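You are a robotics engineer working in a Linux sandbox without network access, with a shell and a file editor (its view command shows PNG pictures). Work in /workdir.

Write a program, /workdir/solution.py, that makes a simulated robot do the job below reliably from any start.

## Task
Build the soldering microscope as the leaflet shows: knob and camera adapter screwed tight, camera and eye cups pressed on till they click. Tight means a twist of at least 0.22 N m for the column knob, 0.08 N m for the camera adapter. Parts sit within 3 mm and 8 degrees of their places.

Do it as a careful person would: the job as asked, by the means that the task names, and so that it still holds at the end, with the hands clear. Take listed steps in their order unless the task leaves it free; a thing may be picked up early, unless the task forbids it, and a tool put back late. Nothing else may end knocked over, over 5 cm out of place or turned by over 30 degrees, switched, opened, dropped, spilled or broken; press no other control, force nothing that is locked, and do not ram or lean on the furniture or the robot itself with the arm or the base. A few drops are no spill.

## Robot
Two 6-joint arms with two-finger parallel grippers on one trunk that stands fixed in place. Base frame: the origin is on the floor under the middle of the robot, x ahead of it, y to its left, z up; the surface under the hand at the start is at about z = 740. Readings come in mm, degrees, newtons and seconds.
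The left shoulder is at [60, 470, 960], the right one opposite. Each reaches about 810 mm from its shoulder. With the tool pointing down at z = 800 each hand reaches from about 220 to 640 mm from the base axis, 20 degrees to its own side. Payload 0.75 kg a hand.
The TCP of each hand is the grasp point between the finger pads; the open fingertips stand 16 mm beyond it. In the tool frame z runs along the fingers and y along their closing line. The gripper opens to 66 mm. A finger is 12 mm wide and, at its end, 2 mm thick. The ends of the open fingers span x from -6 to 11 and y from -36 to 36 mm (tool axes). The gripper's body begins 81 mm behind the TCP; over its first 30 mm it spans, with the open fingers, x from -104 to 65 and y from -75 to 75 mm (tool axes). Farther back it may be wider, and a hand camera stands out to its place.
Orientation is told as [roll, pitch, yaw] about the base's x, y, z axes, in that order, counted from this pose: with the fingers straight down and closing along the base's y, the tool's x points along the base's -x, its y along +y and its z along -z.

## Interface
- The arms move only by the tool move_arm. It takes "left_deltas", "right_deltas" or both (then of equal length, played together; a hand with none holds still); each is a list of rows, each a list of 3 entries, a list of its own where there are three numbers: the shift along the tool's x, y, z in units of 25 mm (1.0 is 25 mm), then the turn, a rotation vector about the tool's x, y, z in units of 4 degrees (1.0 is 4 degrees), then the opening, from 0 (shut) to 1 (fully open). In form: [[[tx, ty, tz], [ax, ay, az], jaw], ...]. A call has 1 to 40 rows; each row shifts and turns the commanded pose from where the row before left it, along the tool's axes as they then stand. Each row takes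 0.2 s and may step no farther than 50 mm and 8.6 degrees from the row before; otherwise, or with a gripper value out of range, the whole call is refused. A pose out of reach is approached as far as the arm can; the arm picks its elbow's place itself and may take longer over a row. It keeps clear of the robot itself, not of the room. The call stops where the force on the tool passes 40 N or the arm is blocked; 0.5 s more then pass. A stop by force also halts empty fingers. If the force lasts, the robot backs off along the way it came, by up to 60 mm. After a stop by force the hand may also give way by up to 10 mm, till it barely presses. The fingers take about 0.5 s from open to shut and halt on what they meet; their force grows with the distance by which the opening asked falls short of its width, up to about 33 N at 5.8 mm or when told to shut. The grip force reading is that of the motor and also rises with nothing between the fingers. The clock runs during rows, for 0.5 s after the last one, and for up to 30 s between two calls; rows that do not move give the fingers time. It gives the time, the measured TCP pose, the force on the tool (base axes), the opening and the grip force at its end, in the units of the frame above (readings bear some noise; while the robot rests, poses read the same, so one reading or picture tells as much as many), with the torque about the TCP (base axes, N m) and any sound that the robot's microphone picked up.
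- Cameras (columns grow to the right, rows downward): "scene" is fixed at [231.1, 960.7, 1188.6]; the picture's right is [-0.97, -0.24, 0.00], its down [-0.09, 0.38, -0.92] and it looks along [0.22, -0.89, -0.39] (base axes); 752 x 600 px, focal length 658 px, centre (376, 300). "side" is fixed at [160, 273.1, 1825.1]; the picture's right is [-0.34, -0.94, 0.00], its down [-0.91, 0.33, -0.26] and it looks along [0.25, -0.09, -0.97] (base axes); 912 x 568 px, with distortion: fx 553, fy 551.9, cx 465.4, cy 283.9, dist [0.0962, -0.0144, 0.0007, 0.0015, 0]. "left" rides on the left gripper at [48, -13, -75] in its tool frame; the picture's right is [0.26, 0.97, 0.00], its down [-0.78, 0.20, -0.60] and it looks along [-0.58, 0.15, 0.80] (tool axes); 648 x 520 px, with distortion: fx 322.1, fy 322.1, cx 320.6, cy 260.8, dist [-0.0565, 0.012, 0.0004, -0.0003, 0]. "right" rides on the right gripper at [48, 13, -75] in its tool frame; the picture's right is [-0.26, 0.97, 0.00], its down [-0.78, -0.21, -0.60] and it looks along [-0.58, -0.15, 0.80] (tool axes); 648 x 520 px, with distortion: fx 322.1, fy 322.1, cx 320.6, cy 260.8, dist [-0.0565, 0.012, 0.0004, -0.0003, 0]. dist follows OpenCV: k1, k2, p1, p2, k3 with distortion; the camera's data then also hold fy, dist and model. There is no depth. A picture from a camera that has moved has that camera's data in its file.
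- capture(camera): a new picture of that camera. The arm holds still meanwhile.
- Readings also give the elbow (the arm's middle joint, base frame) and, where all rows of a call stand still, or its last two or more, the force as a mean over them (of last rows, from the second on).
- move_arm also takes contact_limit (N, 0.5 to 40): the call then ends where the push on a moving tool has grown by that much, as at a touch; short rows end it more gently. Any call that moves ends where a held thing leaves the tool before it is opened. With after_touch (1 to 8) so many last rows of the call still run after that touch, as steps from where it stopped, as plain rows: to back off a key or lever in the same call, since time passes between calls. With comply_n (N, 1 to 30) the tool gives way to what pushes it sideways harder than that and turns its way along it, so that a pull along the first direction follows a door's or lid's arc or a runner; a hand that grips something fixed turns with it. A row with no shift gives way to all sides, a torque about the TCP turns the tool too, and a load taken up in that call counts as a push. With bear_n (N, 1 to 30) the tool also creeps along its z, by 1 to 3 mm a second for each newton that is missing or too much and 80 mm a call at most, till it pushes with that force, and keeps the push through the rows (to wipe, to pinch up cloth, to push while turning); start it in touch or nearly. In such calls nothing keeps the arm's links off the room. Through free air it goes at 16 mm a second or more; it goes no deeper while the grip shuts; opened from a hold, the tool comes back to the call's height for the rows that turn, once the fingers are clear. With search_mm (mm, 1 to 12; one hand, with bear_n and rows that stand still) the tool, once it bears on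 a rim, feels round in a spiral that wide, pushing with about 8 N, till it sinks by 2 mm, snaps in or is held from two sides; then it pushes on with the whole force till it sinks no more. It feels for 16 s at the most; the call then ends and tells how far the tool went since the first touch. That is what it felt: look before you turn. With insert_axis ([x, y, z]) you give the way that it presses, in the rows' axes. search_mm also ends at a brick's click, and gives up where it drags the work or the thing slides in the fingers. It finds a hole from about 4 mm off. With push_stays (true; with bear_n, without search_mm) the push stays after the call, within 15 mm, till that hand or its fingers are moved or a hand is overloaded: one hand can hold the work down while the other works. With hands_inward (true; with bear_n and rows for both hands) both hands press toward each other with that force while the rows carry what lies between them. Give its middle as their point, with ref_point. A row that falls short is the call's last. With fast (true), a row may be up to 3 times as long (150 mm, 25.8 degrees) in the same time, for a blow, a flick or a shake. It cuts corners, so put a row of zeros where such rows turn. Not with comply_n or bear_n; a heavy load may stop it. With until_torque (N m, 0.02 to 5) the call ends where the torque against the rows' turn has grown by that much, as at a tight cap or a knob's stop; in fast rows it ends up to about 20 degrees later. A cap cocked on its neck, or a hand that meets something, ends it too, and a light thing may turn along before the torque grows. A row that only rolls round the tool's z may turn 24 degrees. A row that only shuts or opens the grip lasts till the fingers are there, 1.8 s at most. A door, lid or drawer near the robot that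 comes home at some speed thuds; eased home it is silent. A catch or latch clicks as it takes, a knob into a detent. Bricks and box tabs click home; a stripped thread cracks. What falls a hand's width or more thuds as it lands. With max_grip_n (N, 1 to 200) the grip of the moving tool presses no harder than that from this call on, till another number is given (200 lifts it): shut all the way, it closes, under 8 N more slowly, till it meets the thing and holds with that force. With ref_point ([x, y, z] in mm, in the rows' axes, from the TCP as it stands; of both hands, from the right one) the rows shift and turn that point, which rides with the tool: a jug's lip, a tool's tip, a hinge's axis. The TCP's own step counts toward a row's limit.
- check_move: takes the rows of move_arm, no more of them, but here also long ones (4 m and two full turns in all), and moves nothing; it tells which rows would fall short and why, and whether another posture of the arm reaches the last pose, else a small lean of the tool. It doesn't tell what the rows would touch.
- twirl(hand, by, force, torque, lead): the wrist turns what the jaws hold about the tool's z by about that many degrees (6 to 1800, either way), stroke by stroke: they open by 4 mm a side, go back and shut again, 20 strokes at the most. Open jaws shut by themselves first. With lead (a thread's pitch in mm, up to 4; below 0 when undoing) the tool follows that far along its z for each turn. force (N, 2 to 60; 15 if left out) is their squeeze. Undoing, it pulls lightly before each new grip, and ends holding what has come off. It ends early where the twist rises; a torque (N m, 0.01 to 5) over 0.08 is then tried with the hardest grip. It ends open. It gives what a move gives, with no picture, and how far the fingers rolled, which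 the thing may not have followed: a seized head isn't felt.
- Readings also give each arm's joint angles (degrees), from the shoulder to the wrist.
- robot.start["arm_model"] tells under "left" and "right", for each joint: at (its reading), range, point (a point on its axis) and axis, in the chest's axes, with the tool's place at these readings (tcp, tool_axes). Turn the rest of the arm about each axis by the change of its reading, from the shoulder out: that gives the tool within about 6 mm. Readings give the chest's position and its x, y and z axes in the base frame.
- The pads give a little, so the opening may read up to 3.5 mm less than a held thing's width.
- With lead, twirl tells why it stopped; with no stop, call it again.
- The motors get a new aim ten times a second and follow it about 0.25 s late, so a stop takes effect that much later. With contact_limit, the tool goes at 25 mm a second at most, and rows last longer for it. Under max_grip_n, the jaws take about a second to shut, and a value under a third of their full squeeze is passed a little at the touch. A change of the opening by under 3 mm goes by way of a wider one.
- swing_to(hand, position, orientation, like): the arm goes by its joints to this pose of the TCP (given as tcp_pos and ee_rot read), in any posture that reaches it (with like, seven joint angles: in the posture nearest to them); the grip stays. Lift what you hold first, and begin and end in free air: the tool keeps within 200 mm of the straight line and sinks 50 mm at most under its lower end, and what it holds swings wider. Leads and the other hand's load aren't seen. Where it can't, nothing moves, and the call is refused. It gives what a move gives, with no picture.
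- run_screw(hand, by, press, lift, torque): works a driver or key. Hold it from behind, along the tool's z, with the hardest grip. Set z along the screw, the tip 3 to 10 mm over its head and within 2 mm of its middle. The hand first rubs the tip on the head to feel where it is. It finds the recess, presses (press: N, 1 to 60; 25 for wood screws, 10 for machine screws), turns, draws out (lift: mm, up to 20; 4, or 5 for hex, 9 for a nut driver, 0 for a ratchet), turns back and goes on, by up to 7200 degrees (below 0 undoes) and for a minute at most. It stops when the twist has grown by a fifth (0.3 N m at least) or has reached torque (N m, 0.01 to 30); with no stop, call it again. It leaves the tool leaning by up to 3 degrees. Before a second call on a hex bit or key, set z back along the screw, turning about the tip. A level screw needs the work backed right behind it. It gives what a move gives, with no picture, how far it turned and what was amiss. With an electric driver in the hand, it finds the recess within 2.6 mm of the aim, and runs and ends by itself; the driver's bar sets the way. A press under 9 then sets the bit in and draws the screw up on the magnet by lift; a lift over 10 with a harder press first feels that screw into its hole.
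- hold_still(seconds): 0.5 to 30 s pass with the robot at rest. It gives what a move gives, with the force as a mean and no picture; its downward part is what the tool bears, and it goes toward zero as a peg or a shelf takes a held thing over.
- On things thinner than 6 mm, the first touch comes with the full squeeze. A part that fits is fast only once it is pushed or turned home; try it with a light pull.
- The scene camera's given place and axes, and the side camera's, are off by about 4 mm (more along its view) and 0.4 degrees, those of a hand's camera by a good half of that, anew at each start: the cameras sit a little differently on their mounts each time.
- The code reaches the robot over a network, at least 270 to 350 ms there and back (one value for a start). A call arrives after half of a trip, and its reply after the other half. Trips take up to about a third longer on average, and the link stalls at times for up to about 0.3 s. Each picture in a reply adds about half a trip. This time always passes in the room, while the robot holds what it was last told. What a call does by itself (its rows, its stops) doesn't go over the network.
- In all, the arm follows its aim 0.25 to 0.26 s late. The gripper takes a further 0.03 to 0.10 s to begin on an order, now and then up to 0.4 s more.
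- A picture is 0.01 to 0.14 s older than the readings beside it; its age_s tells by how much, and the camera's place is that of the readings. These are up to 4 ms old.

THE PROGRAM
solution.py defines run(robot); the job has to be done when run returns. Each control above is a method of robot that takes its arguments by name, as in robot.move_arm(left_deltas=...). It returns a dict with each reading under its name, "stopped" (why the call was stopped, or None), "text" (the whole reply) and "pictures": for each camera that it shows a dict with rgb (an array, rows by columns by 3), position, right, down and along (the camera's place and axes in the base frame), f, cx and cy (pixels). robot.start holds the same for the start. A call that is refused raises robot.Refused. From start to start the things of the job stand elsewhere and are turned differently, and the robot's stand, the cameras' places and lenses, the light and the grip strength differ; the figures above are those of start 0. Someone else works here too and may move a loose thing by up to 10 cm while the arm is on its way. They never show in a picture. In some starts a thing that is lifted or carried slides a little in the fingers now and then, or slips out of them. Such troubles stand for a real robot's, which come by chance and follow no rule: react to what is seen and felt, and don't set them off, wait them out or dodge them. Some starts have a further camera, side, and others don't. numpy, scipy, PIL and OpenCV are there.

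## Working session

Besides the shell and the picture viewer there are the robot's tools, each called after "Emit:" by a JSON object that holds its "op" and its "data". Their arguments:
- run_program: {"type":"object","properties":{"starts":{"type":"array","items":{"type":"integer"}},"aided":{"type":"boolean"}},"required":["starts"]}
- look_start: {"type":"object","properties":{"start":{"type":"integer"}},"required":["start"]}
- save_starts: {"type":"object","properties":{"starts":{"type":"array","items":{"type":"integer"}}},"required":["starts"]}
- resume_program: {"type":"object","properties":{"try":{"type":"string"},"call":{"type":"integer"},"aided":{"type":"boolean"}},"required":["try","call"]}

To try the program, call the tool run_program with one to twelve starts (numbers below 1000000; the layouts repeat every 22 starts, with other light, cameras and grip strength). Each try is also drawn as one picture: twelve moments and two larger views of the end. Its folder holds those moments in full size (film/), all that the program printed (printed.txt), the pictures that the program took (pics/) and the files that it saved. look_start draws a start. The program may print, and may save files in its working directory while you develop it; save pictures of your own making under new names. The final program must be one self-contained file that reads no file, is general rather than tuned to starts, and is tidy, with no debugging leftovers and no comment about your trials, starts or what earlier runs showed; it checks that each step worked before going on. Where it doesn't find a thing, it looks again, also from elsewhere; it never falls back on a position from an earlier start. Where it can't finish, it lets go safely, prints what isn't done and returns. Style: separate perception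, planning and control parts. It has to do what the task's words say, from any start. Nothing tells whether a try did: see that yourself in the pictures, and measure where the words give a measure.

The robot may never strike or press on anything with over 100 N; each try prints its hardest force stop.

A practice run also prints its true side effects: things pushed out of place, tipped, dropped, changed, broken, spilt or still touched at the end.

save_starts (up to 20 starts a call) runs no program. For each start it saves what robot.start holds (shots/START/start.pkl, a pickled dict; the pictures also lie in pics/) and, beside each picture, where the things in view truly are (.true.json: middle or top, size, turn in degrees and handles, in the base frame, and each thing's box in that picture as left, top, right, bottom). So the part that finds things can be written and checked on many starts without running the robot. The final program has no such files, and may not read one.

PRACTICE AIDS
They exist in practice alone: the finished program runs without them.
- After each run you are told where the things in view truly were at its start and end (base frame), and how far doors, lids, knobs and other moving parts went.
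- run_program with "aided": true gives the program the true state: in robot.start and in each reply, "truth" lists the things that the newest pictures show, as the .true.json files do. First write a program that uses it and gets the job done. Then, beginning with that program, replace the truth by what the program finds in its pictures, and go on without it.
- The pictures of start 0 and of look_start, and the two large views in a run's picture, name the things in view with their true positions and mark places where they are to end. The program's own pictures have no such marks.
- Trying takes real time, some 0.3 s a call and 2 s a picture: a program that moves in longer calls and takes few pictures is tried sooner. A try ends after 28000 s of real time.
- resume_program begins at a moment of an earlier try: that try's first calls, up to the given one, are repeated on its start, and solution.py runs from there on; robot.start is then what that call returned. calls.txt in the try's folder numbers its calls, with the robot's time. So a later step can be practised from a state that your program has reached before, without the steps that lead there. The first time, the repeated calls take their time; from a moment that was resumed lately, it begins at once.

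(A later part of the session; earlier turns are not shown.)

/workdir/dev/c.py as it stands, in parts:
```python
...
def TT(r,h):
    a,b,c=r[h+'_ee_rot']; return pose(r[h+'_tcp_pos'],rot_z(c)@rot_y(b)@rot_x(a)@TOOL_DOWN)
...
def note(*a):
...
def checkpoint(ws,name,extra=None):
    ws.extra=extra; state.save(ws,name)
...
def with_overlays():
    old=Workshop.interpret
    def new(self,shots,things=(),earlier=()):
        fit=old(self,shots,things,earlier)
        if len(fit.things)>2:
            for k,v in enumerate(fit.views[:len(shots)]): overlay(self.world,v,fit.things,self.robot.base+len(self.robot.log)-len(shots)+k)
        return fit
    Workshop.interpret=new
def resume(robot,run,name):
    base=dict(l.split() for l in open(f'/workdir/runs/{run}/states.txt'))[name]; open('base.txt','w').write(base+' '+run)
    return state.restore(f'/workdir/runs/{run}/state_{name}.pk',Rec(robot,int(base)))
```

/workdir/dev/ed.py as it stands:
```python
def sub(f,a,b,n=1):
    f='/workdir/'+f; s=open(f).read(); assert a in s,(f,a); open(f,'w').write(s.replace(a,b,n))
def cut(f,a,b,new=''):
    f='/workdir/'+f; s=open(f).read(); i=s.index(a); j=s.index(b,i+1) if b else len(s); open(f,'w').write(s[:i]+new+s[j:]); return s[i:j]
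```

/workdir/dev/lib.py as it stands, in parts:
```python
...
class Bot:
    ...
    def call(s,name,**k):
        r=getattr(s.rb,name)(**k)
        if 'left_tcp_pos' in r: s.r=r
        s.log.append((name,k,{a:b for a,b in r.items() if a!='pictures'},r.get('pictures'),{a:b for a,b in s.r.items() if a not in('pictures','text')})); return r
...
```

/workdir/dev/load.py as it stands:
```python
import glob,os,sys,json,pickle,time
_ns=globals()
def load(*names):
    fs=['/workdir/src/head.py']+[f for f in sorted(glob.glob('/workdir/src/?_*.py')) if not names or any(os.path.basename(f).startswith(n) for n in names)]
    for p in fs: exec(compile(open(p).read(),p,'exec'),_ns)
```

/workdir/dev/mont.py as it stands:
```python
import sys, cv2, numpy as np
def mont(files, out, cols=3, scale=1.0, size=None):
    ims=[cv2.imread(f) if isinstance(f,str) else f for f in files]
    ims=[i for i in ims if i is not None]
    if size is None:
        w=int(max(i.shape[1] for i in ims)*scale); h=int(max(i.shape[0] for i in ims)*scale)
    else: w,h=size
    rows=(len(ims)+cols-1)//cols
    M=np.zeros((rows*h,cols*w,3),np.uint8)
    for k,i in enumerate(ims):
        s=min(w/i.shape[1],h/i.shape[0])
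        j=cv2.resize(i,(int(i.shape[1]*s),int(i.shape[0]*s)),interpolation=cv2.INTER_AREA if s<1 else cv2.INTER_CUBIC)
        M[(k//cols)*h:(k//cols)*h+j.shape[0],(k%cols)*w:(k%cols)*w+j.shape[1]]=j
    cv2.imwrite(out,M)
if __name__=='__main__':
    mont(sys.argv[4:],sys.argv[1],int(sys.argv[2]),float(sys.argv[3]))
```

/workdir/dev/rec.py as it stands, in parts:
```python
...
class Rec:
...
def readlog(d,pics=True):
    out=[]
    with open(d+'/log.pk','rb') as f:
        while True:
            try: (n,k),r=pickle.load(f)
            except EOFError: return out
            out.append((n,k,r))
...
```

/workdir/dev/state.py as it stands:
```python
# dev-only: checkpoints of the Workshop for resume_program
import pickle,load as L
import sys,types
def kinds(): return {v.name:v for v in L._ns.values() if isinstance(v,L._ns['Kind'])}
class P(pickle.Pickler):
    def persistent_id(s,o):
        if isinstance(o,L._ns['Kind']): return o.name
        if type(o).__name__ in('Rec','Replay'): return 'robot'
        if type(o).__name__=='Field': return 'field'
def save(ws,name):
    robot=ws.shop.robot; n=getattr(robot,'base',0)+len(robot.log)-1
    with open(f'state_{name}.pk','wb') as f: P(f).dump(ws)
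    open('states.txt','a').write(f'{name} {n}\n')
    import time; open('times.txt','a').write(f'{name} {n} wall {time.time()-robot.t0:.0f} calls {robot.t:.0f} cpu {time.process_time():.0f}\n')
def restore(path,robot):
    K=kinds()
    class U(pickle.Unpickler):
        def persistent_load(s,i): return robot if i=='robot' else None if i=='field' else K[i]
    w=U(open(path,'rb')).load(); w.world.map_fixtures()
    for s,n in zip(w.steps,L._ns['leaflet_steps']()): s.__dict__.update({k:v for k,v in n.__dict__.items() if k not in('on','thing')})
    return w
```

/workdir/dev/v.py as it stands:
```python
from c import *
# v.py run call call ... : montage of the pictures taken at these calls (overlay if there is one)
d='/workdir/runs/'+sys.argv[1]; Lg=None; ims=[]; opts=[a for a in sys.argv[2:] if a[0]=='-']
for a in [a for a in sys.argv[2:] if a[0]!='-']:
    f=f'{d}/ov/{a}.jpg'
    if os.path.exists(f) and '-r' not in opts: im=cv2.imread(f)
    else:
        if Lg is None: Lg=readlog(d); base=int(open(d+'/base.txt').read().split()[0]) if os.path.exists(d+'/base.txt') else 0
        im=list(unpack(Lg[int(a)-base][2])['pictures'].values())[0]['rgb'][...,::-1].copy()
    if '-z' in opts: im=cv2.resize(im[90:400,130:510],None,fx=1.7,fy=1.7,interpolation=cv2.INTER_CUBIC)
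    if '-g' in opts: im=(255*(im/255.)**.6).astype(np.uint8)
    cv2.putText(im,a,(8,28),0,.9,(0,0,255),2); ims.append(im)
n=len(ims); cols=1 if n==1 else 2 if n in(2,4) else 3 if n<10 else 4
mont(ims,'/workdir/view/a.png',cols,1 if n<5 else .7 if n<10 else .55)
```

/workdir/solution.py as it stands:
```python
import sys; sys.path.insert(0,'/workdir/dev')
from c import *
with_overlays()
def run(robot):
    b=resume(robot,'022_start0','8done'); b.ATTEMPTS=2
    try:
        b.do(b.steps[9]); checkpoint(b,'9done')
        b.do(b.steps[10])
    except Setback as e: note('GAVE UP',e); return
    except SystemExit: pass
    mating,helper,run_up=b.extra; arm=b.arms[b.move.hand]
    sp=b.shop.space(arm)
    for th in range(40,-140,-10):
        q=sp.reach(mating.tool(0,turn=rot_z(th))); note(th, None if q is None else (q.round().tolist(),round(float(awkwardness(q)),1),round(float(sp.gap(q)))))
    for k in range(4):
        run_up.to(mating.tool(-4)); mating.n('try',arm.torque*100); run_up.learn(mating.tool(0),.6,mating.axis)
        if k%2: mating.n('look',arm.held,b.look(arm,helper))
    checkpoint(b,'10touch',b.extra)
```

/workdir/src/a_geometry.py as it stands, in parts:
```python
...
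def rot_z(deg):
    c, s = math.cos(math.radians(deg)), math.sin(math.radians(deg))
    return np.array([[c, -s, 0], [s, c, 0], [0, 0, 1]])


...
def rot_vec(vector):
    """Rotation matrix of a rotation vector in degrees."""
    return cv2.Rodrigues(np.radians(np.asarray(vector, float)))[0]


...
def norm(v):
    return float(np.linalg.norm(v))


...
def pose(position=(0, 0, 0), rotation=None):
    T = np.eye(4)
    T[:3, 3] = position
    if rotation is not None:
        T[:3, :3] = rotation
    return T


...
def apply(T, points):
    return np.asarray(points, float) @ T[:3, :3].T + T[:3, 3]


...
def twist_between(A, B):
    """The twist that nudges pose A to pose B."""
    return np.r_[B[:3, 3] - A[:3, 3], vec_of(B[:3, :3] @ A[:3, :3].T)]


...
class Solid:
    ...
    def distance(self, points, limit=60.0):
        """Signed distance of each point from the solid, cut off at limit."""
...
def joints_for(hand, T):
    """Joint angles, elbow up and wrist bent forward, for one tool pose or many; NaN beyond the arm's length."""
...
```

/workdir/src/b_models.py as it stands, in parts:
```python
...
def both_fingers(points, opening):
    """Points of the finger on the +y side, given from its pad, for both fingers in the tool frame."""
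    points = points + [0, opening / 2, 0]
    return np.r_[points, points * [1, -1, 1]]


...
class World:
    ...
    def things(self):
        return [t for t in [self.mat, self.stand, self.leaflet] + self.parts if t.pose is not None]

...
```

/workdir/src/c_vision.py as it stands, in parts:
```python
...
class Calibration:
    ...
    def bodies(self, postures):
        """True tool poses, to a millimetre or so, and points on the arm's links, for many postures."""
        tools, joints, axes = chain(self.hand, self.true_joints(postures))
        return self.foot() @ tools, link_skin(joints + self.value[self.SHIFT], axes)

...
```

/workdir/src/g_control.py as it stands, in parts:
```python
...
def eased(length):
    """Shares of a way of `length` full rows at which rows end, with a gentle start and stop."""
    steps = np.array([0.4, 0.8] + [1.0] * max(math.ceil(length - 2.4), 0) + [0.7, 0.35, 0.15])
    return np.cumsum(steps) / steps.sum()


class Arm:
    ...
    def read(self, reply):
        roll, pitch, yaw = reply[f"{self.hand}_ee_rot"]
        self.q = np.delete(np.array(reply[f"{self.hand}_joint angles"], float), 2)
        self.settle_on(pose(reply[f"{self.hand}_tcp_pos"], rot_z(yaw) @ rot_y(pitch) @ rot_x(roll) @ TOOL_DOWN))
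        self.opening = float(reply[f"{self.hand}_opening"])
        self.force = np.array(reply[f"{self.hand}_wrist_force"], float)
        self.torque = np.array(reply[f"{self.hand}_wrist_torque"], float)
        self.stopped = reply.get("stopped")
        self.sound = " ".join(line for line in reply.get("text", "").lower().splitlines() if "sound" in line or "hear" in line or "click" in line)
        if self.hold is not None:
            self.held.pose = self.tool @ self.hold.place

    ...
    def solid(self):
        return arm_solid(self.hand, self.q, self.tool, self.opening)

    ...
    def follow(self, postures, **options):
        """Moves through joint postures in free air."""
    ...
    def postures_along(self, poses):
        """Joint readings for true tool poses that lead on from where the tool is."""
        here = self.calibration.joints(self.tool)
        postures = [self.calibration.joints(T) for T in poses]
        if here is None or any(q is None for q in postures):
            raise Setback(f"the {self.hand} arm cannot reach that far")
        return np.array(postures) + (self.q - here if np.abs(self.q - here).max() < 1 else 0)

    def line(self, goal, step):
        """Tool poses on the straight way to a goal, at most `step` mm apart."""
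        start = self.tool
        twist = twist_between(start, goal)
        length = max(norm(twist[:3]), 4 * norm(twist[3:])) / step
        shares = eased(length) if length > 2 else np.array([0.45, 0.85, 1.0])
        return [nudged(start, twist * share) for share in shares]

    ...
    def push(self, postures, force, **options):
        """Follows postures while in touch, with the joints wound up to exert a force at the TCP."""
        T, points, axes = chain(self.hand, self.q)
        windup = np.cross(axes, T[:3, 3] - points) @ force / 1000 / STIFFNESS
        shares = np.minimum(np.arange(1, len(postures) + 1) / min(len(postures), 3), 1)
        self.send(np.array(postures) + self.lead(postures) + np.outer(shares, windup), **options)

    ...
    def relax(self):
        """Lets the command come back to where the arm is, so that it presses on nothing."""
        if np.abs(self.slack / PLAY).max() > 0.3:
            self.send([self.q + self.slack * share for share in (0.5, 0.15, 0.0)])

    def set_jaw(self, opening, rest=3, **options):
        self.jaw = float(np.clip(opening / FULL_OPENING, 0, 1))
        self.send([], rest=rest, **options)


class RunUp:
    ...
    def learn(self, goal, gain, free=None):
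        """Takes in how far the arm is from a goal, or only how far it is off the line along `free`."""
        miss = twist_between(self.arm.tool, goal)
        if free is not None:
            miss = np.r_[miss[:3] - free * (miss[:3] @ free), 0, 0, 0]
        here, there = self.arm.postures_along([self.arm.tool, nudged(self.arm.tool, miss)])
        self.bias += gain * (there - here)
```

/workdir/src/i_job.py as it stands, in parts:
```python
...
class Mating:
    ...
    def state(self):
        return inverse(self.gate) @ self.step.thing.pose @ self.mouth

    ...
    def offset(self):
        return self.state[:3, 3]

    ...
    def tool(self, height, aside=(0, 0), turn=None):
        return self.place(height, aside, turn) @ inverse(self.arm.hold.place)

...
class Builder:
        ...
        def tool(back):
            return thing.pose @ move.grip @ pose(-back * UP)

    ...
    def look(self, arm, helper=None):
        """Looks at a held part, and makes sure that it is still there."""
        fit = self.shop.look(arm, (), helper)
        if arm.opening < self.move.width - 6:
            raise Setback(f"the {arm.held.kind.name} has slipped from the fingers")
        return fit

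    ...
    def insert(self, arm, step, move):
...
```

Emit:
{"op": "resume_program", "data": {"try": "022_start0", "call": 184, "aided": true}}

```text
start 0: the program ran to its end; ended at 575 s after 31 calls; force stops 0; side effects: none; picture: runs/023_start0/film.png
truly, at the start (base frame, mm): blue stage plate middle [357.0, 371.0, 753.0], turned 28.0 degrees; stage clip middle [332.0, 176.0, 751.0], turned 105.0 degrees; stage clip middle [326.0, 295.0, 757.0], turned -107.0 degrees; yellow spot lamp middle [375.0, 21.0, 782.0], turned -38.0 degrees; yellow spot lamp middle [478.0, -109.0, 782.0], turned 167.0 degrees; ring light middle [560.0, 255.0, 761.0], turned -90.0 degrees; red guard lens middle [508.0, -192.0, 758.0], turned -90.0 degrees; brass spacer sleeve middle [522.0, -314.0, 760.0], turned 173.0 degrees; focus arm middle [528.0, 455.0, 770.0], turned 8.0 degrees; black column washer middle [372.0, -222.0, 758.0], turned -90.0 degrees; zoom body middle [693.0, -143.0, 779.0], turned -169.0 degrees; prism head middle [642.0, -252.0, 781.0], turned -5.0 degrees; eyepiece middle [360.0, 113.0, 773.0], turned 1.0 degrees; eyepiece middle [317.0, -50.0, 764.0], turned -147.0 degrees; column knob middle [411.0, -140.0, 761.0], turned -156.0 degrees; camera adapter middle [574.0, -96.0, 768.0], turned -129.0 degrees
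truly, at the end (base frame, mm): blue stage plate middle [357.0, 371.0, 753.0], turned 28.0 degrees; stage clip middle [332.0, 176.0, 751.0], turned 105.0 degrees; stage clip middle [326.0, 295.0, 757.0], turned -107.0 degrees; yellow spot lamp middle [376.0, 21.0, 782.0], turned -38.0 degrees; yellow spot lamp middle [478.0, -109.0, 782.0], turned 167.0 degrees; ring light middle [542.0, 43.0, 870.0], turned -93.0 degrees; red guard lens middle [505.0, 45.0, 872.0], turned -145.0 degrees; brass spacer sleeve middle [602.0, 40.0, 894.0], turned 123.0 degrees; focus arm middle [632.0, -74.0, 768.0], turned -4.0 degrees; black column washer middle [688.0, 127.0, 742.0], turned 156.0 degrees; zoom body middle [705.0, -161.0, 779.0], turned -150.0 degrees; prism head middle [643.0, -252.0, 781.0], turned -5.0 degrees; eyepiece middle [360.0, 113.0, 773.0], turned 1.0 degrees; eyepiece middle [317.0, -50.0, 764.0], turned -147.0 degrees; column knob middle [411.0, -140.0, 761.0], turned -156.0 degrees; camera adapter middle [569.0, -96.0, 768.0], turned -128.0 degrees
Trying again: the column washer has slipped from the fingers.
Trying again: there is no column washer in reach.
```

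```bash
cd /workdir; cut -c1-190 runs/023_start0/notes.txt; cat runs/023_start0/calls.txt | tail -34 | cut -c1-150
```

```text
184 == column washer right True 60.0
187 inspect T(  0  0 -0)[114/138 bg 255/260] eye cup [73 73] column knob [29 29] eye cup [60 61]
190 inspect T(  0  0  0)[141/159 bg 86/86 | 114/140 bg 93/97]
191 in (-0.3 0.2 -0.3)
192 shut 37.4 35.6
194 held T(  0  1  0)[127/137 bg 98/99] (-0.9 0.5 -1.1 0.5 0.1 -0.9)
196 above T(  1 -0  1)[132/138 bg 41/212] (-2.7 1.7 41.8) h 44.6 (1.8 -0.3 0.1) F (-10.2 -7.6 6.2)  
200 hover T(  2  1  1)[82/103 bg 39/211 | 28/48 bg 44/322] (1.4 5.1 42.1) h 44.9 (1.9 -1.7 -0.2) F (-9.1 -6.4 14.1)  
203 SETBACK the column washer has slipped from the fingers
215 searched []
215 SETBACK there is no column washer in reach
215 GAVE UP the column washer could not be fitted
182 478.3 s move_arm
183 478.6 s capture
184 479.1 s capture
185 488.3 s move_arm
186 495.2 s move_arm
187 495.5 s capture
188 500.5 s move_arm
189 503.9 s move_arm
190 504.2 s capture
191 508.5 s move_arm
192 510.5 s move_arm
193 513.1 s move_arm
194 513.4 s capture
195 523.5 s move_arm
196 523.8 s capture
197 530.0 s move_arm
198 533.4 s move_arm
199 533.7 s capture
200 534.2 s capture
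201 539.5 s move_arm
202 539.8 s capture
203 540.2 s capture
204 545.3 s move_arm
205 547.1 s move_arm
206 549.8 s move_arm
207 556.0 s move_arm
208 562.0 s move_arm
209 562.3 s capture
210 565.9 s move_arm
211 566.1 s capture
212 571.0 s move_arm
213 571.2 s capture
214 574.8 s move_arm
215 575.0 s capture
```

View /workdir/runs/023_start0/film.png

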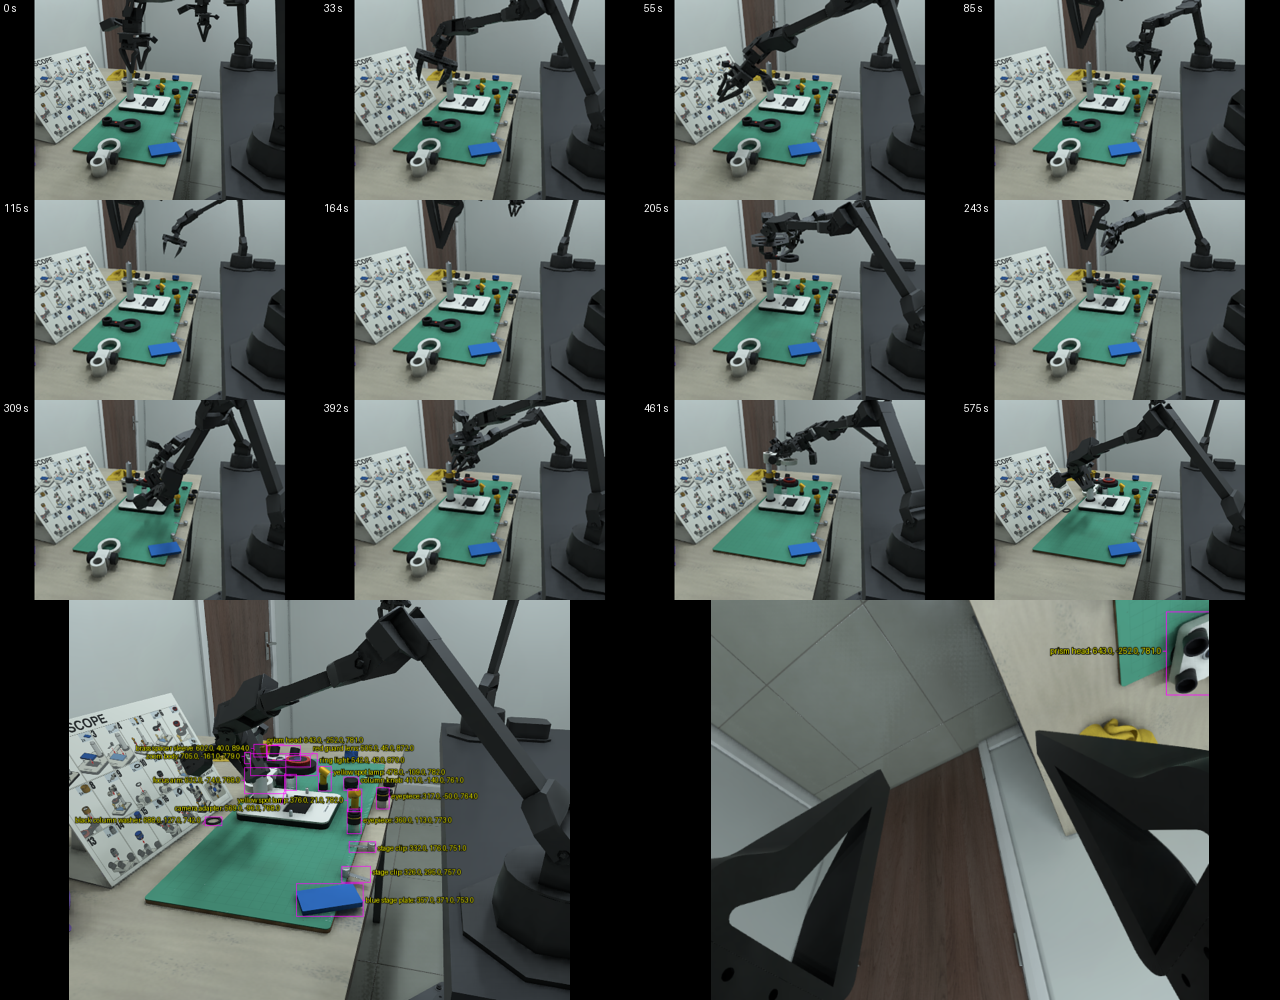

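```bash
cd /workdir/dev; python v.py 023_start0 187 194 196 199 200 203; python - <<'E'
from c import *
L=readlog('/workdir/runs/023_start0')
for i,(n,k,r) in enumerate(L):
    if i in(0,1,2,4,11,13,14,17): print(184+i,n,[ (a,len(v) if isinstance(v,list) else v) for a,v in k.items()],r['left_tcp_pos'],r['right_tcp_pos'],r.get('stopped'),[l for l in r.get('text','').splitlines() if not l.startswith(('left_','right_','chest','t:'))][:3])
E
```

```text
184 start [] [520.1, 60.5, 964.7] [596.6, -23.1, 950.5] None ['taken']
185 move_arm [('left_deltas', 33)] [385.0, 602.4, 1143.3] [596.3, -22.8, 949.6] None ["left joints allow a turn about the tool's z of: [170.0, -170.0]"]
186 move_arm [('right_deltas', 27)] [384.4, 602.4, 1143.0] [325.4, -195.2, 826.7] None ["right joints allow a turn about the tool's z of: [60.0, -280.0]"]
188 move_arm [('right_deltas', 14)] [384.0, 602.4, 1143.0] [328.0, -194.2, 794.1] None ["right joints allow a turn about the tool's z of: [10.0, -180.0]"]
195 move_arm [('right_deltas', 40)] [383.0, 602.5, 1143.6] [591.9, 38.4, 1008.8] None ["right joints allow a turn about the tool's z of: [200.0, -140.0]"]
197 move_arm [('left_deltas', 21)] [539.9, 112.1, 1010.8] [592.4, 38.8, 1009.1] None ["left joints allow a turn about the tool's z of: [170.0, -170.0]"]
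198 move_arm [('right_deltas', 13)] [539.9, 111.9, 1010.6] [594.6, 40.9, 1007.1] None ["right joints allow a turn about the tool's z of: [200.0, -140.0]"]
201 move_arm [('right_deltas', 13)] [540.0, 111.0, 1010.3] [589.2, 43.2, 991.4] None ["right joints allow a turn about the tool's z of: [200.0, -140.0]", 'heard: thud']
```

View /workdir/view/a.png

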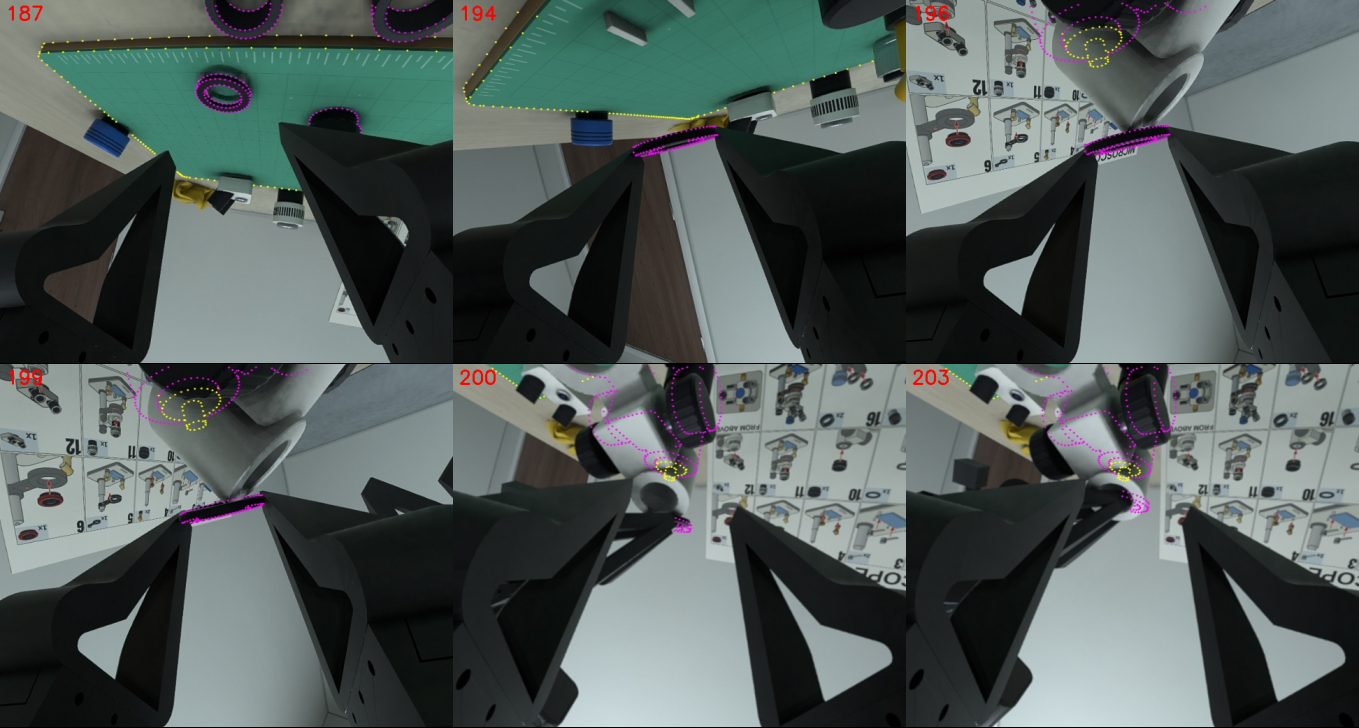

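```bash
cd /workdir/dev; cat > o5.py <<'E'
from c import *
# o5.py run statefile call.. : clearance along the commanded rows
run,st=sys.argv[1:3]; d='/workdir/runs/'+run
base=int(open(d+'/base.txt').read().split()[0]) if os.path.exists(d+'/base.txt') else 0
L=readlog(d); b=state.restore('/workdir/runs/'+st,None); w=b.world
for c in map(int,sys.argv[3:]):
    n,k,r=L[c-base]; prev=L[c-base-1][2]; h=[a for a in k if a.endswith('deltas')][0][:-7]; cal=b.arms[h].calibration
    T=TT(prev,h); print('call',c,h)
    for i,(t,a,j) in enumerate(k[h+'_deltas']):
        T=T@pose(np.array(t)*25,rot_vec(np.array(a)*4)); q=joints_for(h,T); tool=cal.tool(q)
        parts={'fing':apply(tool,both_fingers(FINGER_SKIN,prev[h+'_opening'])),'body':apply(tool,BODY_SKIN),'wrist':apply(tool,WRIST_SKIN),'link':cal.bodies(q[None])[1][0]}
        g=min((t.solid.distance(p).min(),n,t.kind.name) for n,p in parts.items() for t in w.things() if t.kind is not MAT)
        if g[0]<30: print(i,tool[:3,3].round(),q.round(),f'{g[0]:.0f}',*g[1:])
    print('end',twist_between(T,TT(r,h)))
E
python o5.py 023_start0 022_start0/state_8done.pk 185 186 195; python o5.py 022_start0 022_start0/state_8done.pk 185 | head -20
```

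```text
call 185 left
0 [521.  51. 976.] [ 53.  35.  72. -59.  53. -87.] 27 fing focus arm
end [-0.06  3.37 -4.48 -2.23 -0.18 -0.9 ]
call 186 right
0 [601. -34. 963.] [26. 56. 49. 85. 56. 27.] 15 fing focus arm
7 [492. -55. 914.] [31. 40. 71. 55. 58. 44.] 27 fing focus arm
end [ 3.81  1.24 -1.02 -0.35 -0.36 -0.18]Traceback (most recent call last):
  File "/workdir/dev/o5.py", line 8, in <module>
    T=TT(prev,h); print('call',c,h)
  File "/workdir/dev/c.py", line 9, in TT
    a,b,c=r[h+'_ee_rot']; return pose(r[h+'_tcp_pos'],rot_z(c)@rot_y(b)@rot_x(a)@TOOL_DOWN)
          ~^^^^^^^^^^^^^
KeyError: 'right_ee_rot'
Traceback (most recent call last):
  File "/workdir/dev/o5.py", line 8, in <module>
    T=TT(prev,h); print('call',c,h)
  File "/workdir/dev/c.py", line 9, in TT
    a,b,c=r[h+'_ee_rot']; return pose(r[h+'_tcp_pos'],rot_z(c)@rot_y(b)@rot_x(a)@TOOL_DOWN)
          ~^^^^^^^^^^^^^
KeyError: 'left_ee_rot'
```

```bash
cd /workdir/dev; sed -i 's/prev=L\[c-base-1\]\[2\];/prev=[l[2] for l in L[:c-base] if "left_ee_rot" in l[2]][-1];/' o5.py; python o5.py 023_start0 022_start0/state_8done.pk 195;  python o5.py 022_start0 022_start0/state_8done.pk 185 186 195 196
```

```text
call 195 right
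36 [597.  37. 996.] [ 40.  51.  40.  30.  33. -27.] 23 fing stand
37 [598.  39. 992.] [ 40.  52.  40.  30.  33. -27.] 20 fing stand
38 [598.  39. 992.] [ 40.  52.  40.  30.  33. -27.] 20 fing stand
39 [598.  39. 992.] [ 40.  52.  40.  30.  33. -27.] 20 fing stand
end [-1.92 -3.38 16.56  1.2  -0.42 -0.3 ]
call 185 left
0 [520.  51. 976.] [ 53.  35.  72. -59.  53. -86.] 27 fing focus arm
end [-0.9   2.42 -1.2  -2.   -0.25 -0.72]
call 186 right
0 [602. -34. 961.] [26. 56. 50. 85. 56. 27.] 14 fing focus arm
1 [601. -45. 975.] [25. 53. 52. 85. 57. 27.] 29 fing focus arm
7 [492. -54. 913.] [31. 40. 71. 55. 58. 44.] 26 fing focus arm
end [ 3.55 -0.45 -0.26 -0.47 -0.33 -0.22]
call 195 right
36 [ 596.   35. 1002.] [ 39.  50.  40.  31.  34. -27.] 28 fing stand
37 [597.  39. 994.] [ 39.  52.  39.  31.  34. -27.] 21 fing stand
38 [598.  40. 990.] [ 40.  52.  39.  31.  33. -27.] 19 fing stand
39 [598.  40. 990.] [ 40.  52.  39.  31.  33. -27.] 19 fing stand
end [ 1.02 -7.12 -1.11 -0.77  0.74 -0.56]
call 196 right
0 [599.  33. 989.] [ 39.  51.  41.  30.  34. -27.] 19 fing stand
end [ 0.    0.1   0.2   0.07 -0.08  0.  ]
```

```bash
cd /workdir/dev; python - <<'E'
from c import *
A=readlog('/workdir/runs/022_start0'); B=readlog('/workdir/runs/023_start0')
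print(A[182][2]['left_tcp_pos'],A[182][2]['right_tcp_pos'],B[0][2]['left_tcp_pos'],B[0][2]['right_tcp_pos'],list(B[0][2]['pictures']))
for i in (0,3,6,10,12):
    tr=B[i][2].get('truth'); tr=tr and (tr['things'] if isinstance(tr,dict) else tr)
    print(184+i,[(t['centre']) for t in tr or [] if 'focus' in t['name']])
print(A[0][2]['t'],A[182][2]['t'],B[0][2]['t'])
print([l for r in A for l in r[2].get('text','').splitlines() if l.startswith('heard')])
E
ls ../runs/023_start0/film; diff <(head -185 ../runs/022_start0/calls.txt) <(head -185 ../runs/023_start0/calls.txt) | head
```

```text
[519.6, 60.1, 964.3] [596.4, -22.7, 949.2] [520.1, 60.5, 964.7] [596.6, -23.1, 950.5] ['right']
184 [[540.0, 35.0, 938.0]]
187 [[540.0, 35.0, 938.0]]
190 [[540.0, 35.0, 938.0]]
194 [[540.0, 35.0, 938.0]]
196 [[540.0, 38.0, 938.0]]
0.0 483.5 479.1
[]
00_0s.png
01_33s.png
02_55s.png
03_85s.png
04_115s.png
05_164s.png
06_205s.png
07_243s.png
08_309s.png
09_392s.png
10_461s.png
11_575s.png
2,185c2,185
< 2 11.0 s move_arm
< 3 11.3 s capture
< 4 16.3 s move_arm
< 5 16.6 s capture
< 6 20.0 s move_arm
< 7 20.2 s capture
< 8 24.5 s move_arm
< 9 24.8 s capture
< 10 28.0 s move_arm
```

```bash
cd /workdir
python - <<'E'
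import sys; sys.path.insert(0,'dev')
from ed import *
sub('src/g_control.py','''        self.sound = " ".join(line for line in reply.get("text", "").lower().splitlines() if "sound" in line or "hear" in line or "click" in line)''',
'''        self.sound = " ".join(line for line in reply.get("text", "").lower().splitlines() if line.startswith("heard"))''')
sub('solution.py',"'8done'","'stock'")
sub('solution.py',"        b.do(b.steps[9]); checkpoint(b,'9done')\n","")
E
```

```text
(no output)
```

Emit:
{"op": "resume_program", "data": {"try": "022_start0", "call": 58, "aided": true}}

```text
start 0: the program ran to its end; ended at 209 s after 28 calls; force stops 0; side effects: ms knob is still touched; picture: runs/024_start0/film.png
truly, at the start (base frame, mm): blue stage plate middle [357.0, 371.0, 753.0], turned 28.0 degrees; stage clip middle [332.0, 176.0, 751.0], turned 105.0 degrees; stage clip middle [326.0, 295.0, 757.0], turned -107.0 degrees; yellow spot lamp middle [375.0, 21.0, 782.0], turned -38.0 degrees; yellow spot lamp middle [478.0, -109.0, 782.0], turned 167.0 degrees; ring light middle [560.0, 255.0, 761.0], turned -90.0 degrees; red guard lens middle [508.0, -192.0, 758.0], turned -90.0 degrees; brass spacer sleeve middle [522.0, -314.0, 760.0], turned 173.0 degrees; focus arm middle [528.0, 455.0, 770.0], turned 8.0 degrees; black column washer middle [372.0, -222.0, 758.0], turned -90.0 degrees; zoom body middle [693.0, -143.0, 779.0], turned -169.0 degrees; prism head middle [642.0, -252.0, 781.0], turned -5.0 degrees; eyepiece middle [360.0, 113.0, 773.0], turned 1.0 degrees; eyepiece middle [317.0, -50.0, 764.0], turned -147.0 degrees; column knob middle [411.0, -140.0, 761.0], turned -156.0 degrees; camera adapter middle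 [574.0, -96.0, 768.0], turned -129.0 degrees
truly, at the end (base frame, mm): blue stage plate middle [357.0, 371.0, 753.0], turned 28.0 degrees; stage clip middle [332.0, 176.0, 751.0], turned 105.0 degrees; stage clip middle [326.0, 295.0, 757.0], turned -107.0 degrees; yellow spot lamp middle [375.0, 21.0, 782.0], turned -38.0 degrees; yellow spot lamp middle [478.0, -109.0, 782.0], turned 167.0 degrees; ring light middle [560.0, 255.0, 761.0], turned -90.0 degrees; red guard lens middle [508.0, -192.0, 758.0], turned -90.0 degrees; brass spacer sleeve middle [522.0, -314.0, 760.0], turned 173.0 degrees; focus arm middle [528.0, 455.0, 770.0], turned 8.0 degrees; black column washer middle [372.0, -222.0, 758.0], turned -90.0 degrees; zoom body middle [693.0, -143.0, 779.0], turned -169.0 degrees; prism head middle [642.0, -252.0, 781.0], turned -5.0 degrees; eyepiece middle [360.0, 113.0, 773.0], turned 1.0 degrees; eyepiece middle [317.0, -50.0, 764.0], turned -147.0 degrees; column knob middle [602.0, 43.0, 970.0], turned -99.0 degrees; camera adapter middle [574.0, -96.0, 768.0], turned -129.0 degrees
```

```bash
cd /workdir; cut -c1-190 runs/024_start0/notes.txt; cat runs/024_start0/states.txt
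```

```text
58 == column knob left True 50.0
61 inspect T(  1  0  0)[114/130 bg 480/533] spot lamp [136 147] column washer [ 78 101] eye cup [0 0]
65 inspect T(  1  0 -0)[162/168 bg 53/54 | 116/131 bg 265/285]
66 in (-0.2 -0.2 -0.9)
67 shut 39.6 38.2
69 held T(  1  0  0)[144/166 bg 24/25] (0.8 0.0 -0.1 -0.3 0.0 0.4)
71 above T(  1 -2 -0)[144/166 bg 58/64] (-2.0 0.3 29.8) h 36.4 (-0.7 0.7 0.1) F (4.3 -4.5 1.0)  
75 hover T(  0 -1  0)[146/166 bg 67/82 | 67/74 bg 276/337] (-0.8 -0.9 23.5) h 30.1 (-0.8 -0.7 -0.1) F (1.4 -1.0 2.5)  
78 hover T(  0 -1  0)[147/166 bg 48/61 | 72/81 bg 280/338] (0.2 0.3 1.5) h 8.1 (0.3 -0.1 -0.2) F (0.4 -0.2 2.4)  
78 40 None
78 30 None
78 20 None
78 10 ([44.0, 47.0, 42.0, -30.0, 55.0, 52.0], 0.7, 9)
78 0 ([42.0, 43.0, 51.0, -23.0, 45.0, 41.0], 0.1, 9)
78 -10 ([39.0, 40.0, 55.0, -10.0, 38.0, 24.0], 0.0, 9)
78 -20 ([36.0, 40.0, 56.0, 6.0, 36.0, 2.0], 0.0, 9)
78 -30 ([33.0, 40.0, 55.0, 23.0, 39.0, -20.0], 0.0, 9)
78 -40 ([30.0, 43.0, 50.0, 34.0, 46.0, -36.0], 0.2, 9)
78 -50 ([28.0, 48.0, 41.0, 41.0, 56.0, -47.0], 0.8, 9)
78 -60 None
78 -70 None
78 -80 None
78 -90 None
78 -100 None
78 -110 None
78 -120 None
78 -130 None
79 try (16.0 8.0 0.0) (2.2 0.2 -0.4) h 6.2 (-0.2 -0.7 0.0) F (3.5 -2.0 4.8)  
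80 try (11.0 10.0 -6.0) (0.2 -0.9 -1.3) h 5.3 (-0.1 -0.3 0.1) F (1.6 -1.8 4.2)  
82 look T(  1 -1  1)[137/167 bg 43/56 | 73/80 bg 287/338] (-0.2 -0.8 -1.4) h 5.2 (-0.3 0.6 0.1) F (1.6 -1.8 4.2)  
83 try (-9.0 -2.0 -1.0) (0.2 -0.8 -1.6) h 5.0 (-0.2 -0.5 0.2) F (6.7 -4.7 2.7)  
84 try (8.0 14.0 0.0) (0.6 2.2 -1.4) h 5.2 (0.0 -0.2 0.2) F (1.0 0.6 5.7)  
86 look T(  1 -1  1)[147/164 bg 34/58 | 75/82 bg 194/337] (1.0 2.0 -1.4) h 5.2 (-0.3 0.4 0.2) F (1.0 0.6 5.7)  
10held 69
10hover 78
10touch 86
```

```bash
cd /workdir/dev; python v.py 024_start0 74 75 81 82 -z -g
```

```text
(no output)
```

View /workdir/view/a.png

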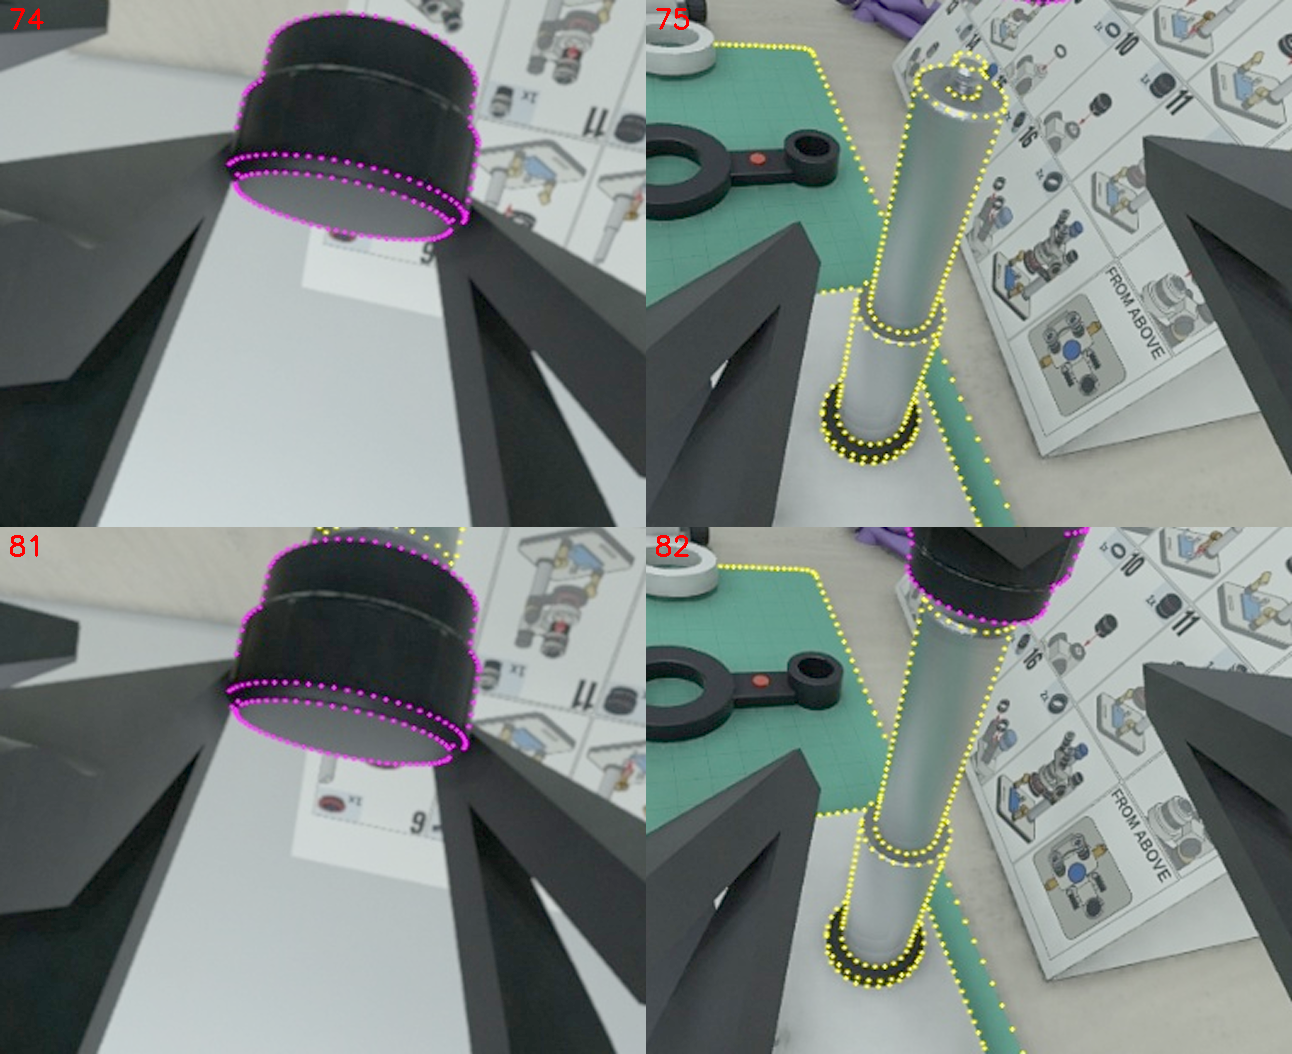

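```bash
cd /workdir; cat > solution.py <<'E'
import sys; sys.path.insert(0,'/workdir/dev')
from c import *
with_overlays()
def run(robot):
    b=resume(robot,'024_start0','10hover')
    m,helper,run_up=b.extra; arm=b.arms[b.move.hand]; knob=arm.held
    def tr():
        t=Rec.current.truth; t=t['things'] if isinstance(t,dict) else t
        return [(x['centre'],x.get('turn',x.get('yaw'))) for x in t if 'knob' in x['name']] or t[:1]
    m.n('look',knob,b.look(arm,helper),tr())
    for k in range(6):
        run_up.to(m.tool(-2)); m.n('try',arm.torque*100)
        if norm(m.offset[:2])<.5: break
        run_up.learn(m.tool(0),.6,m.axis)
    m.n('look',knob,b.look(arm,helper),tr())
    h=m.offset[2]
    def arc(h,a,z,step=4): return arm.postures_along([m.tool(h,turn=rot_z(a+(z-a)*s)) for s in eased(abs(z-a)/step)])
    for a in (0,-17,-34):
        arm.push(arc(h-.5,a,a-17),-2*m.axis); m.n('turn',arm.torque*100)
    m.n('look',knob,b.look(arm,helper),tr())
    hold=arm.hold
    for s in range(9):
        arm.relax(); P=knob.pose; arm.set_jaw(54,4); arm.follow(arc(h,-50,10,7)); m.n('back',arm.torque*100)
        if s<2: Rec.current.capture(camera=helper.hand); note(tr())
        arm.set_jaw(0,4); m.n('shut',arm.opening,arm.torque*100)
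        arm.push(arc(h-.5,10,-50,6),-1*m.axis); m.n('turn',arm.torque*100)
        Rec.current.capture(camera=helper.hand); note(tr())
    m.n('look',knob,b.look(arm,helper),tr())
E
```

```text
(no output)
```

Emit:
{"op": "resume_program", "data": {"try": "024_start0", "call": 78, "aided": true}}

```text
start 0: the program ran to its end; ended at 349 s after 73 calls; force stops 0; side effects: ms knob is still touched; picture: runs/025_start0/film.png
truly, at the start (base frame, mm): blue stage plate middle [357.0, 371.0, 753.0], turned 28.0 degrees; stage clip middle [332.0, 176.0, 751.0], turned 105.0 degrees; stage clip middle [326.0, 295.0, 757.0], turned -107.0 degrees; yellow spot lamp middle [375.0, 21.0, 782.0], turned -38.0 degrees; yellow spot lamp middle [478.0, -109.0, 782.0], turned 167.0 degrees; ring light middle [560.0, 255.0, 761.0], turned -90.0 degrees; red guard lens middle [508.0, -192.0, 758.0], turned -90.0 degrees; brass spacer sleeve middle [522.0, -314.0, 760.0], turned 173.0 degrees; focus arm middle [528.0, 455.0, 770.0], turned 8.0 degrees; black column washer middle [372.0, -222.0, 758.0], turned -90.0 degrees; zoom body middle [693.0, -143.0, 779.0], turned -169.0 degrees; prism head middle [642.0, -252.0, 781.0], turned -5.0 degrees; eyepiece middle [360.0, 113.0, 773.0], turned 1.0 degrees; eyepiece middle [317.0, -50.0, 764.0], turned -147.0 degrees; column knob middle [411.0, -140.0, 761.0], turned -156.0 degrees; camera adapter middle [574.0, -96.0, 768.0], turned -129.0 degrees
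truly, at the end (base frame, mm): blue stage plate middle [357.0, 371.0, 753.0], turned 28.0 degrees; stage clip middle [332.0, 176.0, 751.0], turned 105.0 degrees; stage clip middle [326.0, 295.0, 757.0], turned -107.0 degrees; yellow spot lamp middle [376.0, 21.0, 782.0], turned -38.0 degrees; yellow spot lamp middle [478.0, -109.0, 782.0], turned 167.0 degrees; ring light middle [560.0, 255.0, 761.0], turned -90.0 degrees; red guard lens middle [508.0, -192.0, 758.0], turned -90.0 degrees; brass spacer sleeve middle [522.0, -314.0, 760.0], turned 173.0 degrees; focus arm middle [528.0, 455.0, 770.0], turned 8.0 degrees; black column washer middle [372.0, -222.0, 758.0], turned -90.0 degrees; zoom body middle [693.0, -143.0, 779.0], turned -169.0 degrees; prism head middle [642.0, -253.0, 781.0], turned -5.0 degrees; eyepiece middle [360.0, 113.0, 773.0], turned 1.0 degrees; eyepiece middle [317.0, -50.0, 764.0], turned -147.0 degrees; column knob middle [603.0, 43.0, 968.0], turned 68.0 degrees; camera adapter middle [574.0, -96.0, 768.0], turned -129.0 degrees
```

```bash
cd /workdir; cut -c1-190 runs/025_start0/notes.txt
```

```text
80 look T(  1  0  2)[141/165 bg 58/64 | 73/79 bg 242/338] [([601.0, 40.0, 971.0], -100.0)] (-0.2 0.3 1.3) h 7.9 (0.5 1.2 -0.3) F (0.4 -0.2 2.4)  
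81 try (1.0 -4.0 -7.0) (3.3 -0.2 -0.6) h 6.0 (-0.0 -0.8 0.1) F (7.9 -6.9 5.1)  
82 try (3.0 2.0 -2.0) (-0.7 -0.2 -0.5) h 6.1 (0.0 -0.1 0.4) F (2.1 -1.5 0.9)  
83 try (4.0 6.0 2.0) (-0.3 0.5 -0.2) h 6.4 (-0.2 -0.2 0.3) F (-0.9 0.9 3.8)  
84 try (11.0 5.0 2.0) (-0.4 -0.7 -0.1) h 6.5 (-0.1 -0.4 -0.2) F (3.2 -3.1 3.7)  
85 try (8.0 6.0 1.0) (0.7 0.3 -0.3) h 6.3 (-0.2 -0.4 0.3) F (1.4 -0.9 3.4)  
86 try (-2.0 -5.0 -5.0) (0.6 0.2 -0.5) h 6.1 (0.1 -0.5 0.0) F (0.5 0.4 2.5)  
88 look T(  1 -1  0)[146/164 bg 20/59 | 71/82 bg 181/338] [([602.0, 41.0, 971.0], -98.0)] (1.5 -0.1 -0.8) h 5.8 (-0.7 -0.9 0.0) F (0.5 0.4 2.5)  
89 turn (-5.0 -7.0 8.0) (-1.6 0.8 -1.0) h 5.6 (0.2 0.0 -17.0) F (0.1 -0.6 2.4)  
90 turn (1.0 -5.0 8.0) (-2.4 0.9 -1.0) h 5.6 (0.3 0.1 -34.4) F (-8.9 5.0 -0.5)  
91 turn (3.0 -6.0 10.0) (-0.9 0.6 -0.9) h 5.7 (0.3 -0.0 -51.7) F (-10.1 5.6 -1.6)  
93 look T( -0 -2  1)[134/164 bg 68/95 | 88/116 bg 175/338] [([600.0, 42.0, 971.0], -150.0)] (-2.1 0.1 -0.3) h 6.3 (-0.0 -0.2 -51.7) F (-10.1 5.6 -1.6)  
96 back (0.0 -2.0 -9.0) (0.1 -0.6 6.9) h 13.5 (-0.5 -0.9 9.9) F (-9.0 10.1 -1.7)  
97 [([602.0, 44.0, 970.0], -150.0)]
98 shut 0.0 (0.0 0.0 -6.0) (0.7 -0.2 7.7) h 14.3 (-0.6 -0.9 10.1) F (-4.9 7.5 -1.5)  
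99 turn (-2.0 -2.0 12.0) (0.8 -2.2 8.1) h 14.7 (-0.9 -0.9 -50.0) F (-9.9 4.6 4.1)  
100 [([602.0, 44.0, 970.0], -150.0)]
103 back (-4.0 0.0 -7.0) (0.8 0.9 -0.7) h 5.9 (-0.1 0.0 9.8) F (-7.5 8.1 -1.5)  
104 [([602.0, 44.0, 970.0], -150.0)]
105 shut 38.2 (2.0 5.0 -9.0) (1.7 2.9 -0.6) h 6.0 (0.3 0.3 10.7) F (-10.8 10.4 0.0)  
106 turn (20.0 -42.0 15.0) (0.9 1.0 -0.4) h 6.2 (0.4 0.1 -50.3) F (-13.7 8.2 1.7)  
107 [([602.0, 44.0, 970.0], 148.0)]
110 back (-1.0 -3.0 -7.0) (-0.1 -1.3 0.2) h 6.8 (-0.0 -0.0 10.3) F (-8.9 9.6 -2.0)  
111 shut 38.6 (-12.0 15.0 -6.0) (2.1 2.6 -0.1) h 6.5 (0.3 -0.1 11.1) F (-10.6 10.0 1.0)  
112 turn (12.0 -24.0 11.0) (1.2 0.7 0.5) h 7.1 (0.1 -0.3 -50.4) F (-11.8 6.0 1.8)  
113 [([602.0, 43.0, 970.0], 83.0)]
116 back (-2.0 -5.0 -5.0) (0.6 0.4 -1.7) h 4.9 (0.1 0.2 10.3) F (-8.9 9.7 -2.9)  
117 shut 38.3 (-14.0 -7.0 -6.0) (1.9 2.6 -1.5) h 5.1 (0.3 -0.0 10.6) F (-6.2 7.7 0.6)  
118 turn (5.0 -35.0 10.0) (1.2 0.7 -0.8) h 5.8 (0.1 -0.4 -50.6) F (-9.4 3.7 0.2)  
119 [([602.0, 43.0, 969.0], 20.0)]
122 back (-6.0 1.0 -10.0) (0.1 0.3 -2.1) h 4.5 (0.2 0.0 9.7) F (-7.7 8.6 -1.1)  
123 shut 38.5 (16.0 -3.0 -2.0) (1.2 2.8 -2.2) h 4.4 (0.3 -0.0 10.1) F (-6.3 6.1 1.3)  
124 turn (20.0 -34.0 9.0) (0.8 1.7 -1.5) h 5.1 (0.1 -0.2 -50.4) F (-7.9 2.5 -0.6)  
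125 [([602.0, 43.0, 969.0], -42.0)]
128 back (5.0 6.0 -1.0) (-0.2 -0.4 0.4) h 7.0 (-0.0 -0.2 10.1) F (-6.3 7.6 -1.0)  
129 shut 38.3 (21.0 2.0 -5.0) (0.9 2.6 0.1) h 6.7 (0.2 -0.1 10.6) F (-6.1 7.8 0.4)  
130 turn (16.0 -47.0 15.0) (0.9 1.6 0.8) h 7.4 (0.0 -0.4 -50.4) F (-9.3 4.0 1.1)  
131 [([602.0, 43.0, 969.0], -104.0)]
134 back (-5.0 -2.0 -8.0) (-0.1 0.0 -1.3) h 5.3 (-0.1 0.1 9.9) F (-6.4 7.6 -1.6)  
135 shut 38.1 (-21.0 5.0 -11.0) (0.9 2.5 -0.8) h 5.8 (0.2 0.1 10.5) F (-4.1 6.6 0.4)  
136 turn (24.0 -31.0 9.0) (0.8 1.7 -0.5) h 6.1 (0.3 -0.0 -50.6) F (-14.6 7.9 0.8)  
137 [([603.0, 43.0, 969.0], -168.0)]
140 back (-4.0 0.0 -9.0) (0.4 0.4 -1.0) h 5.6 (0.1 0.1 10.0) F (-7.9 8.1 -1.3)  
141 shut 38.1 (18.0 0.0 -3.0) (1.9 2.3 -1.0) h 5.6 (0.2 -0.1 10.4) F (-4.0 5.0 1.8)  
142 turn (26.0 -25.0 8.0) (1.0 0.7 -0.5) h 6.1 (0.1 -0.3 -50.2) F (-11.5 7.2 2.3)  
143 [([603.0, 43.0, 969.0], 130.0)]
146 back (-4.0 -1.0 -7.0) (0.2 0.4 -2.7) h 3.9 (0.1 0.1 10.1) F (-9.1 9.9 -2.3)  
147 shut 38.7 (-11.0 -8.0 -4.0) (1.3 2.4 -2.7) h 3.9 (0.3 0.1 10.9) F (-7.5 9.2 0.4)  
148 turn (16.0 -21.0 16.0) (1.2 1.8 -2.0) h 4.6 (0.3 0.0 -50.3) F (-13.2 8.2 0.3)  
149 [([603.0, 43.0, 968.0], 68.0)]
151 look T( -0 -1  1)[141/167 bg 52/80 | 90/111 bg 206/337] [([603.0, 43.0, 968.0], 68.0)] (0.9 1.6 -2.8) h 3.8 (-0.2 0.4 -50.3) F (-13.2 8.2 0.3)  
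```

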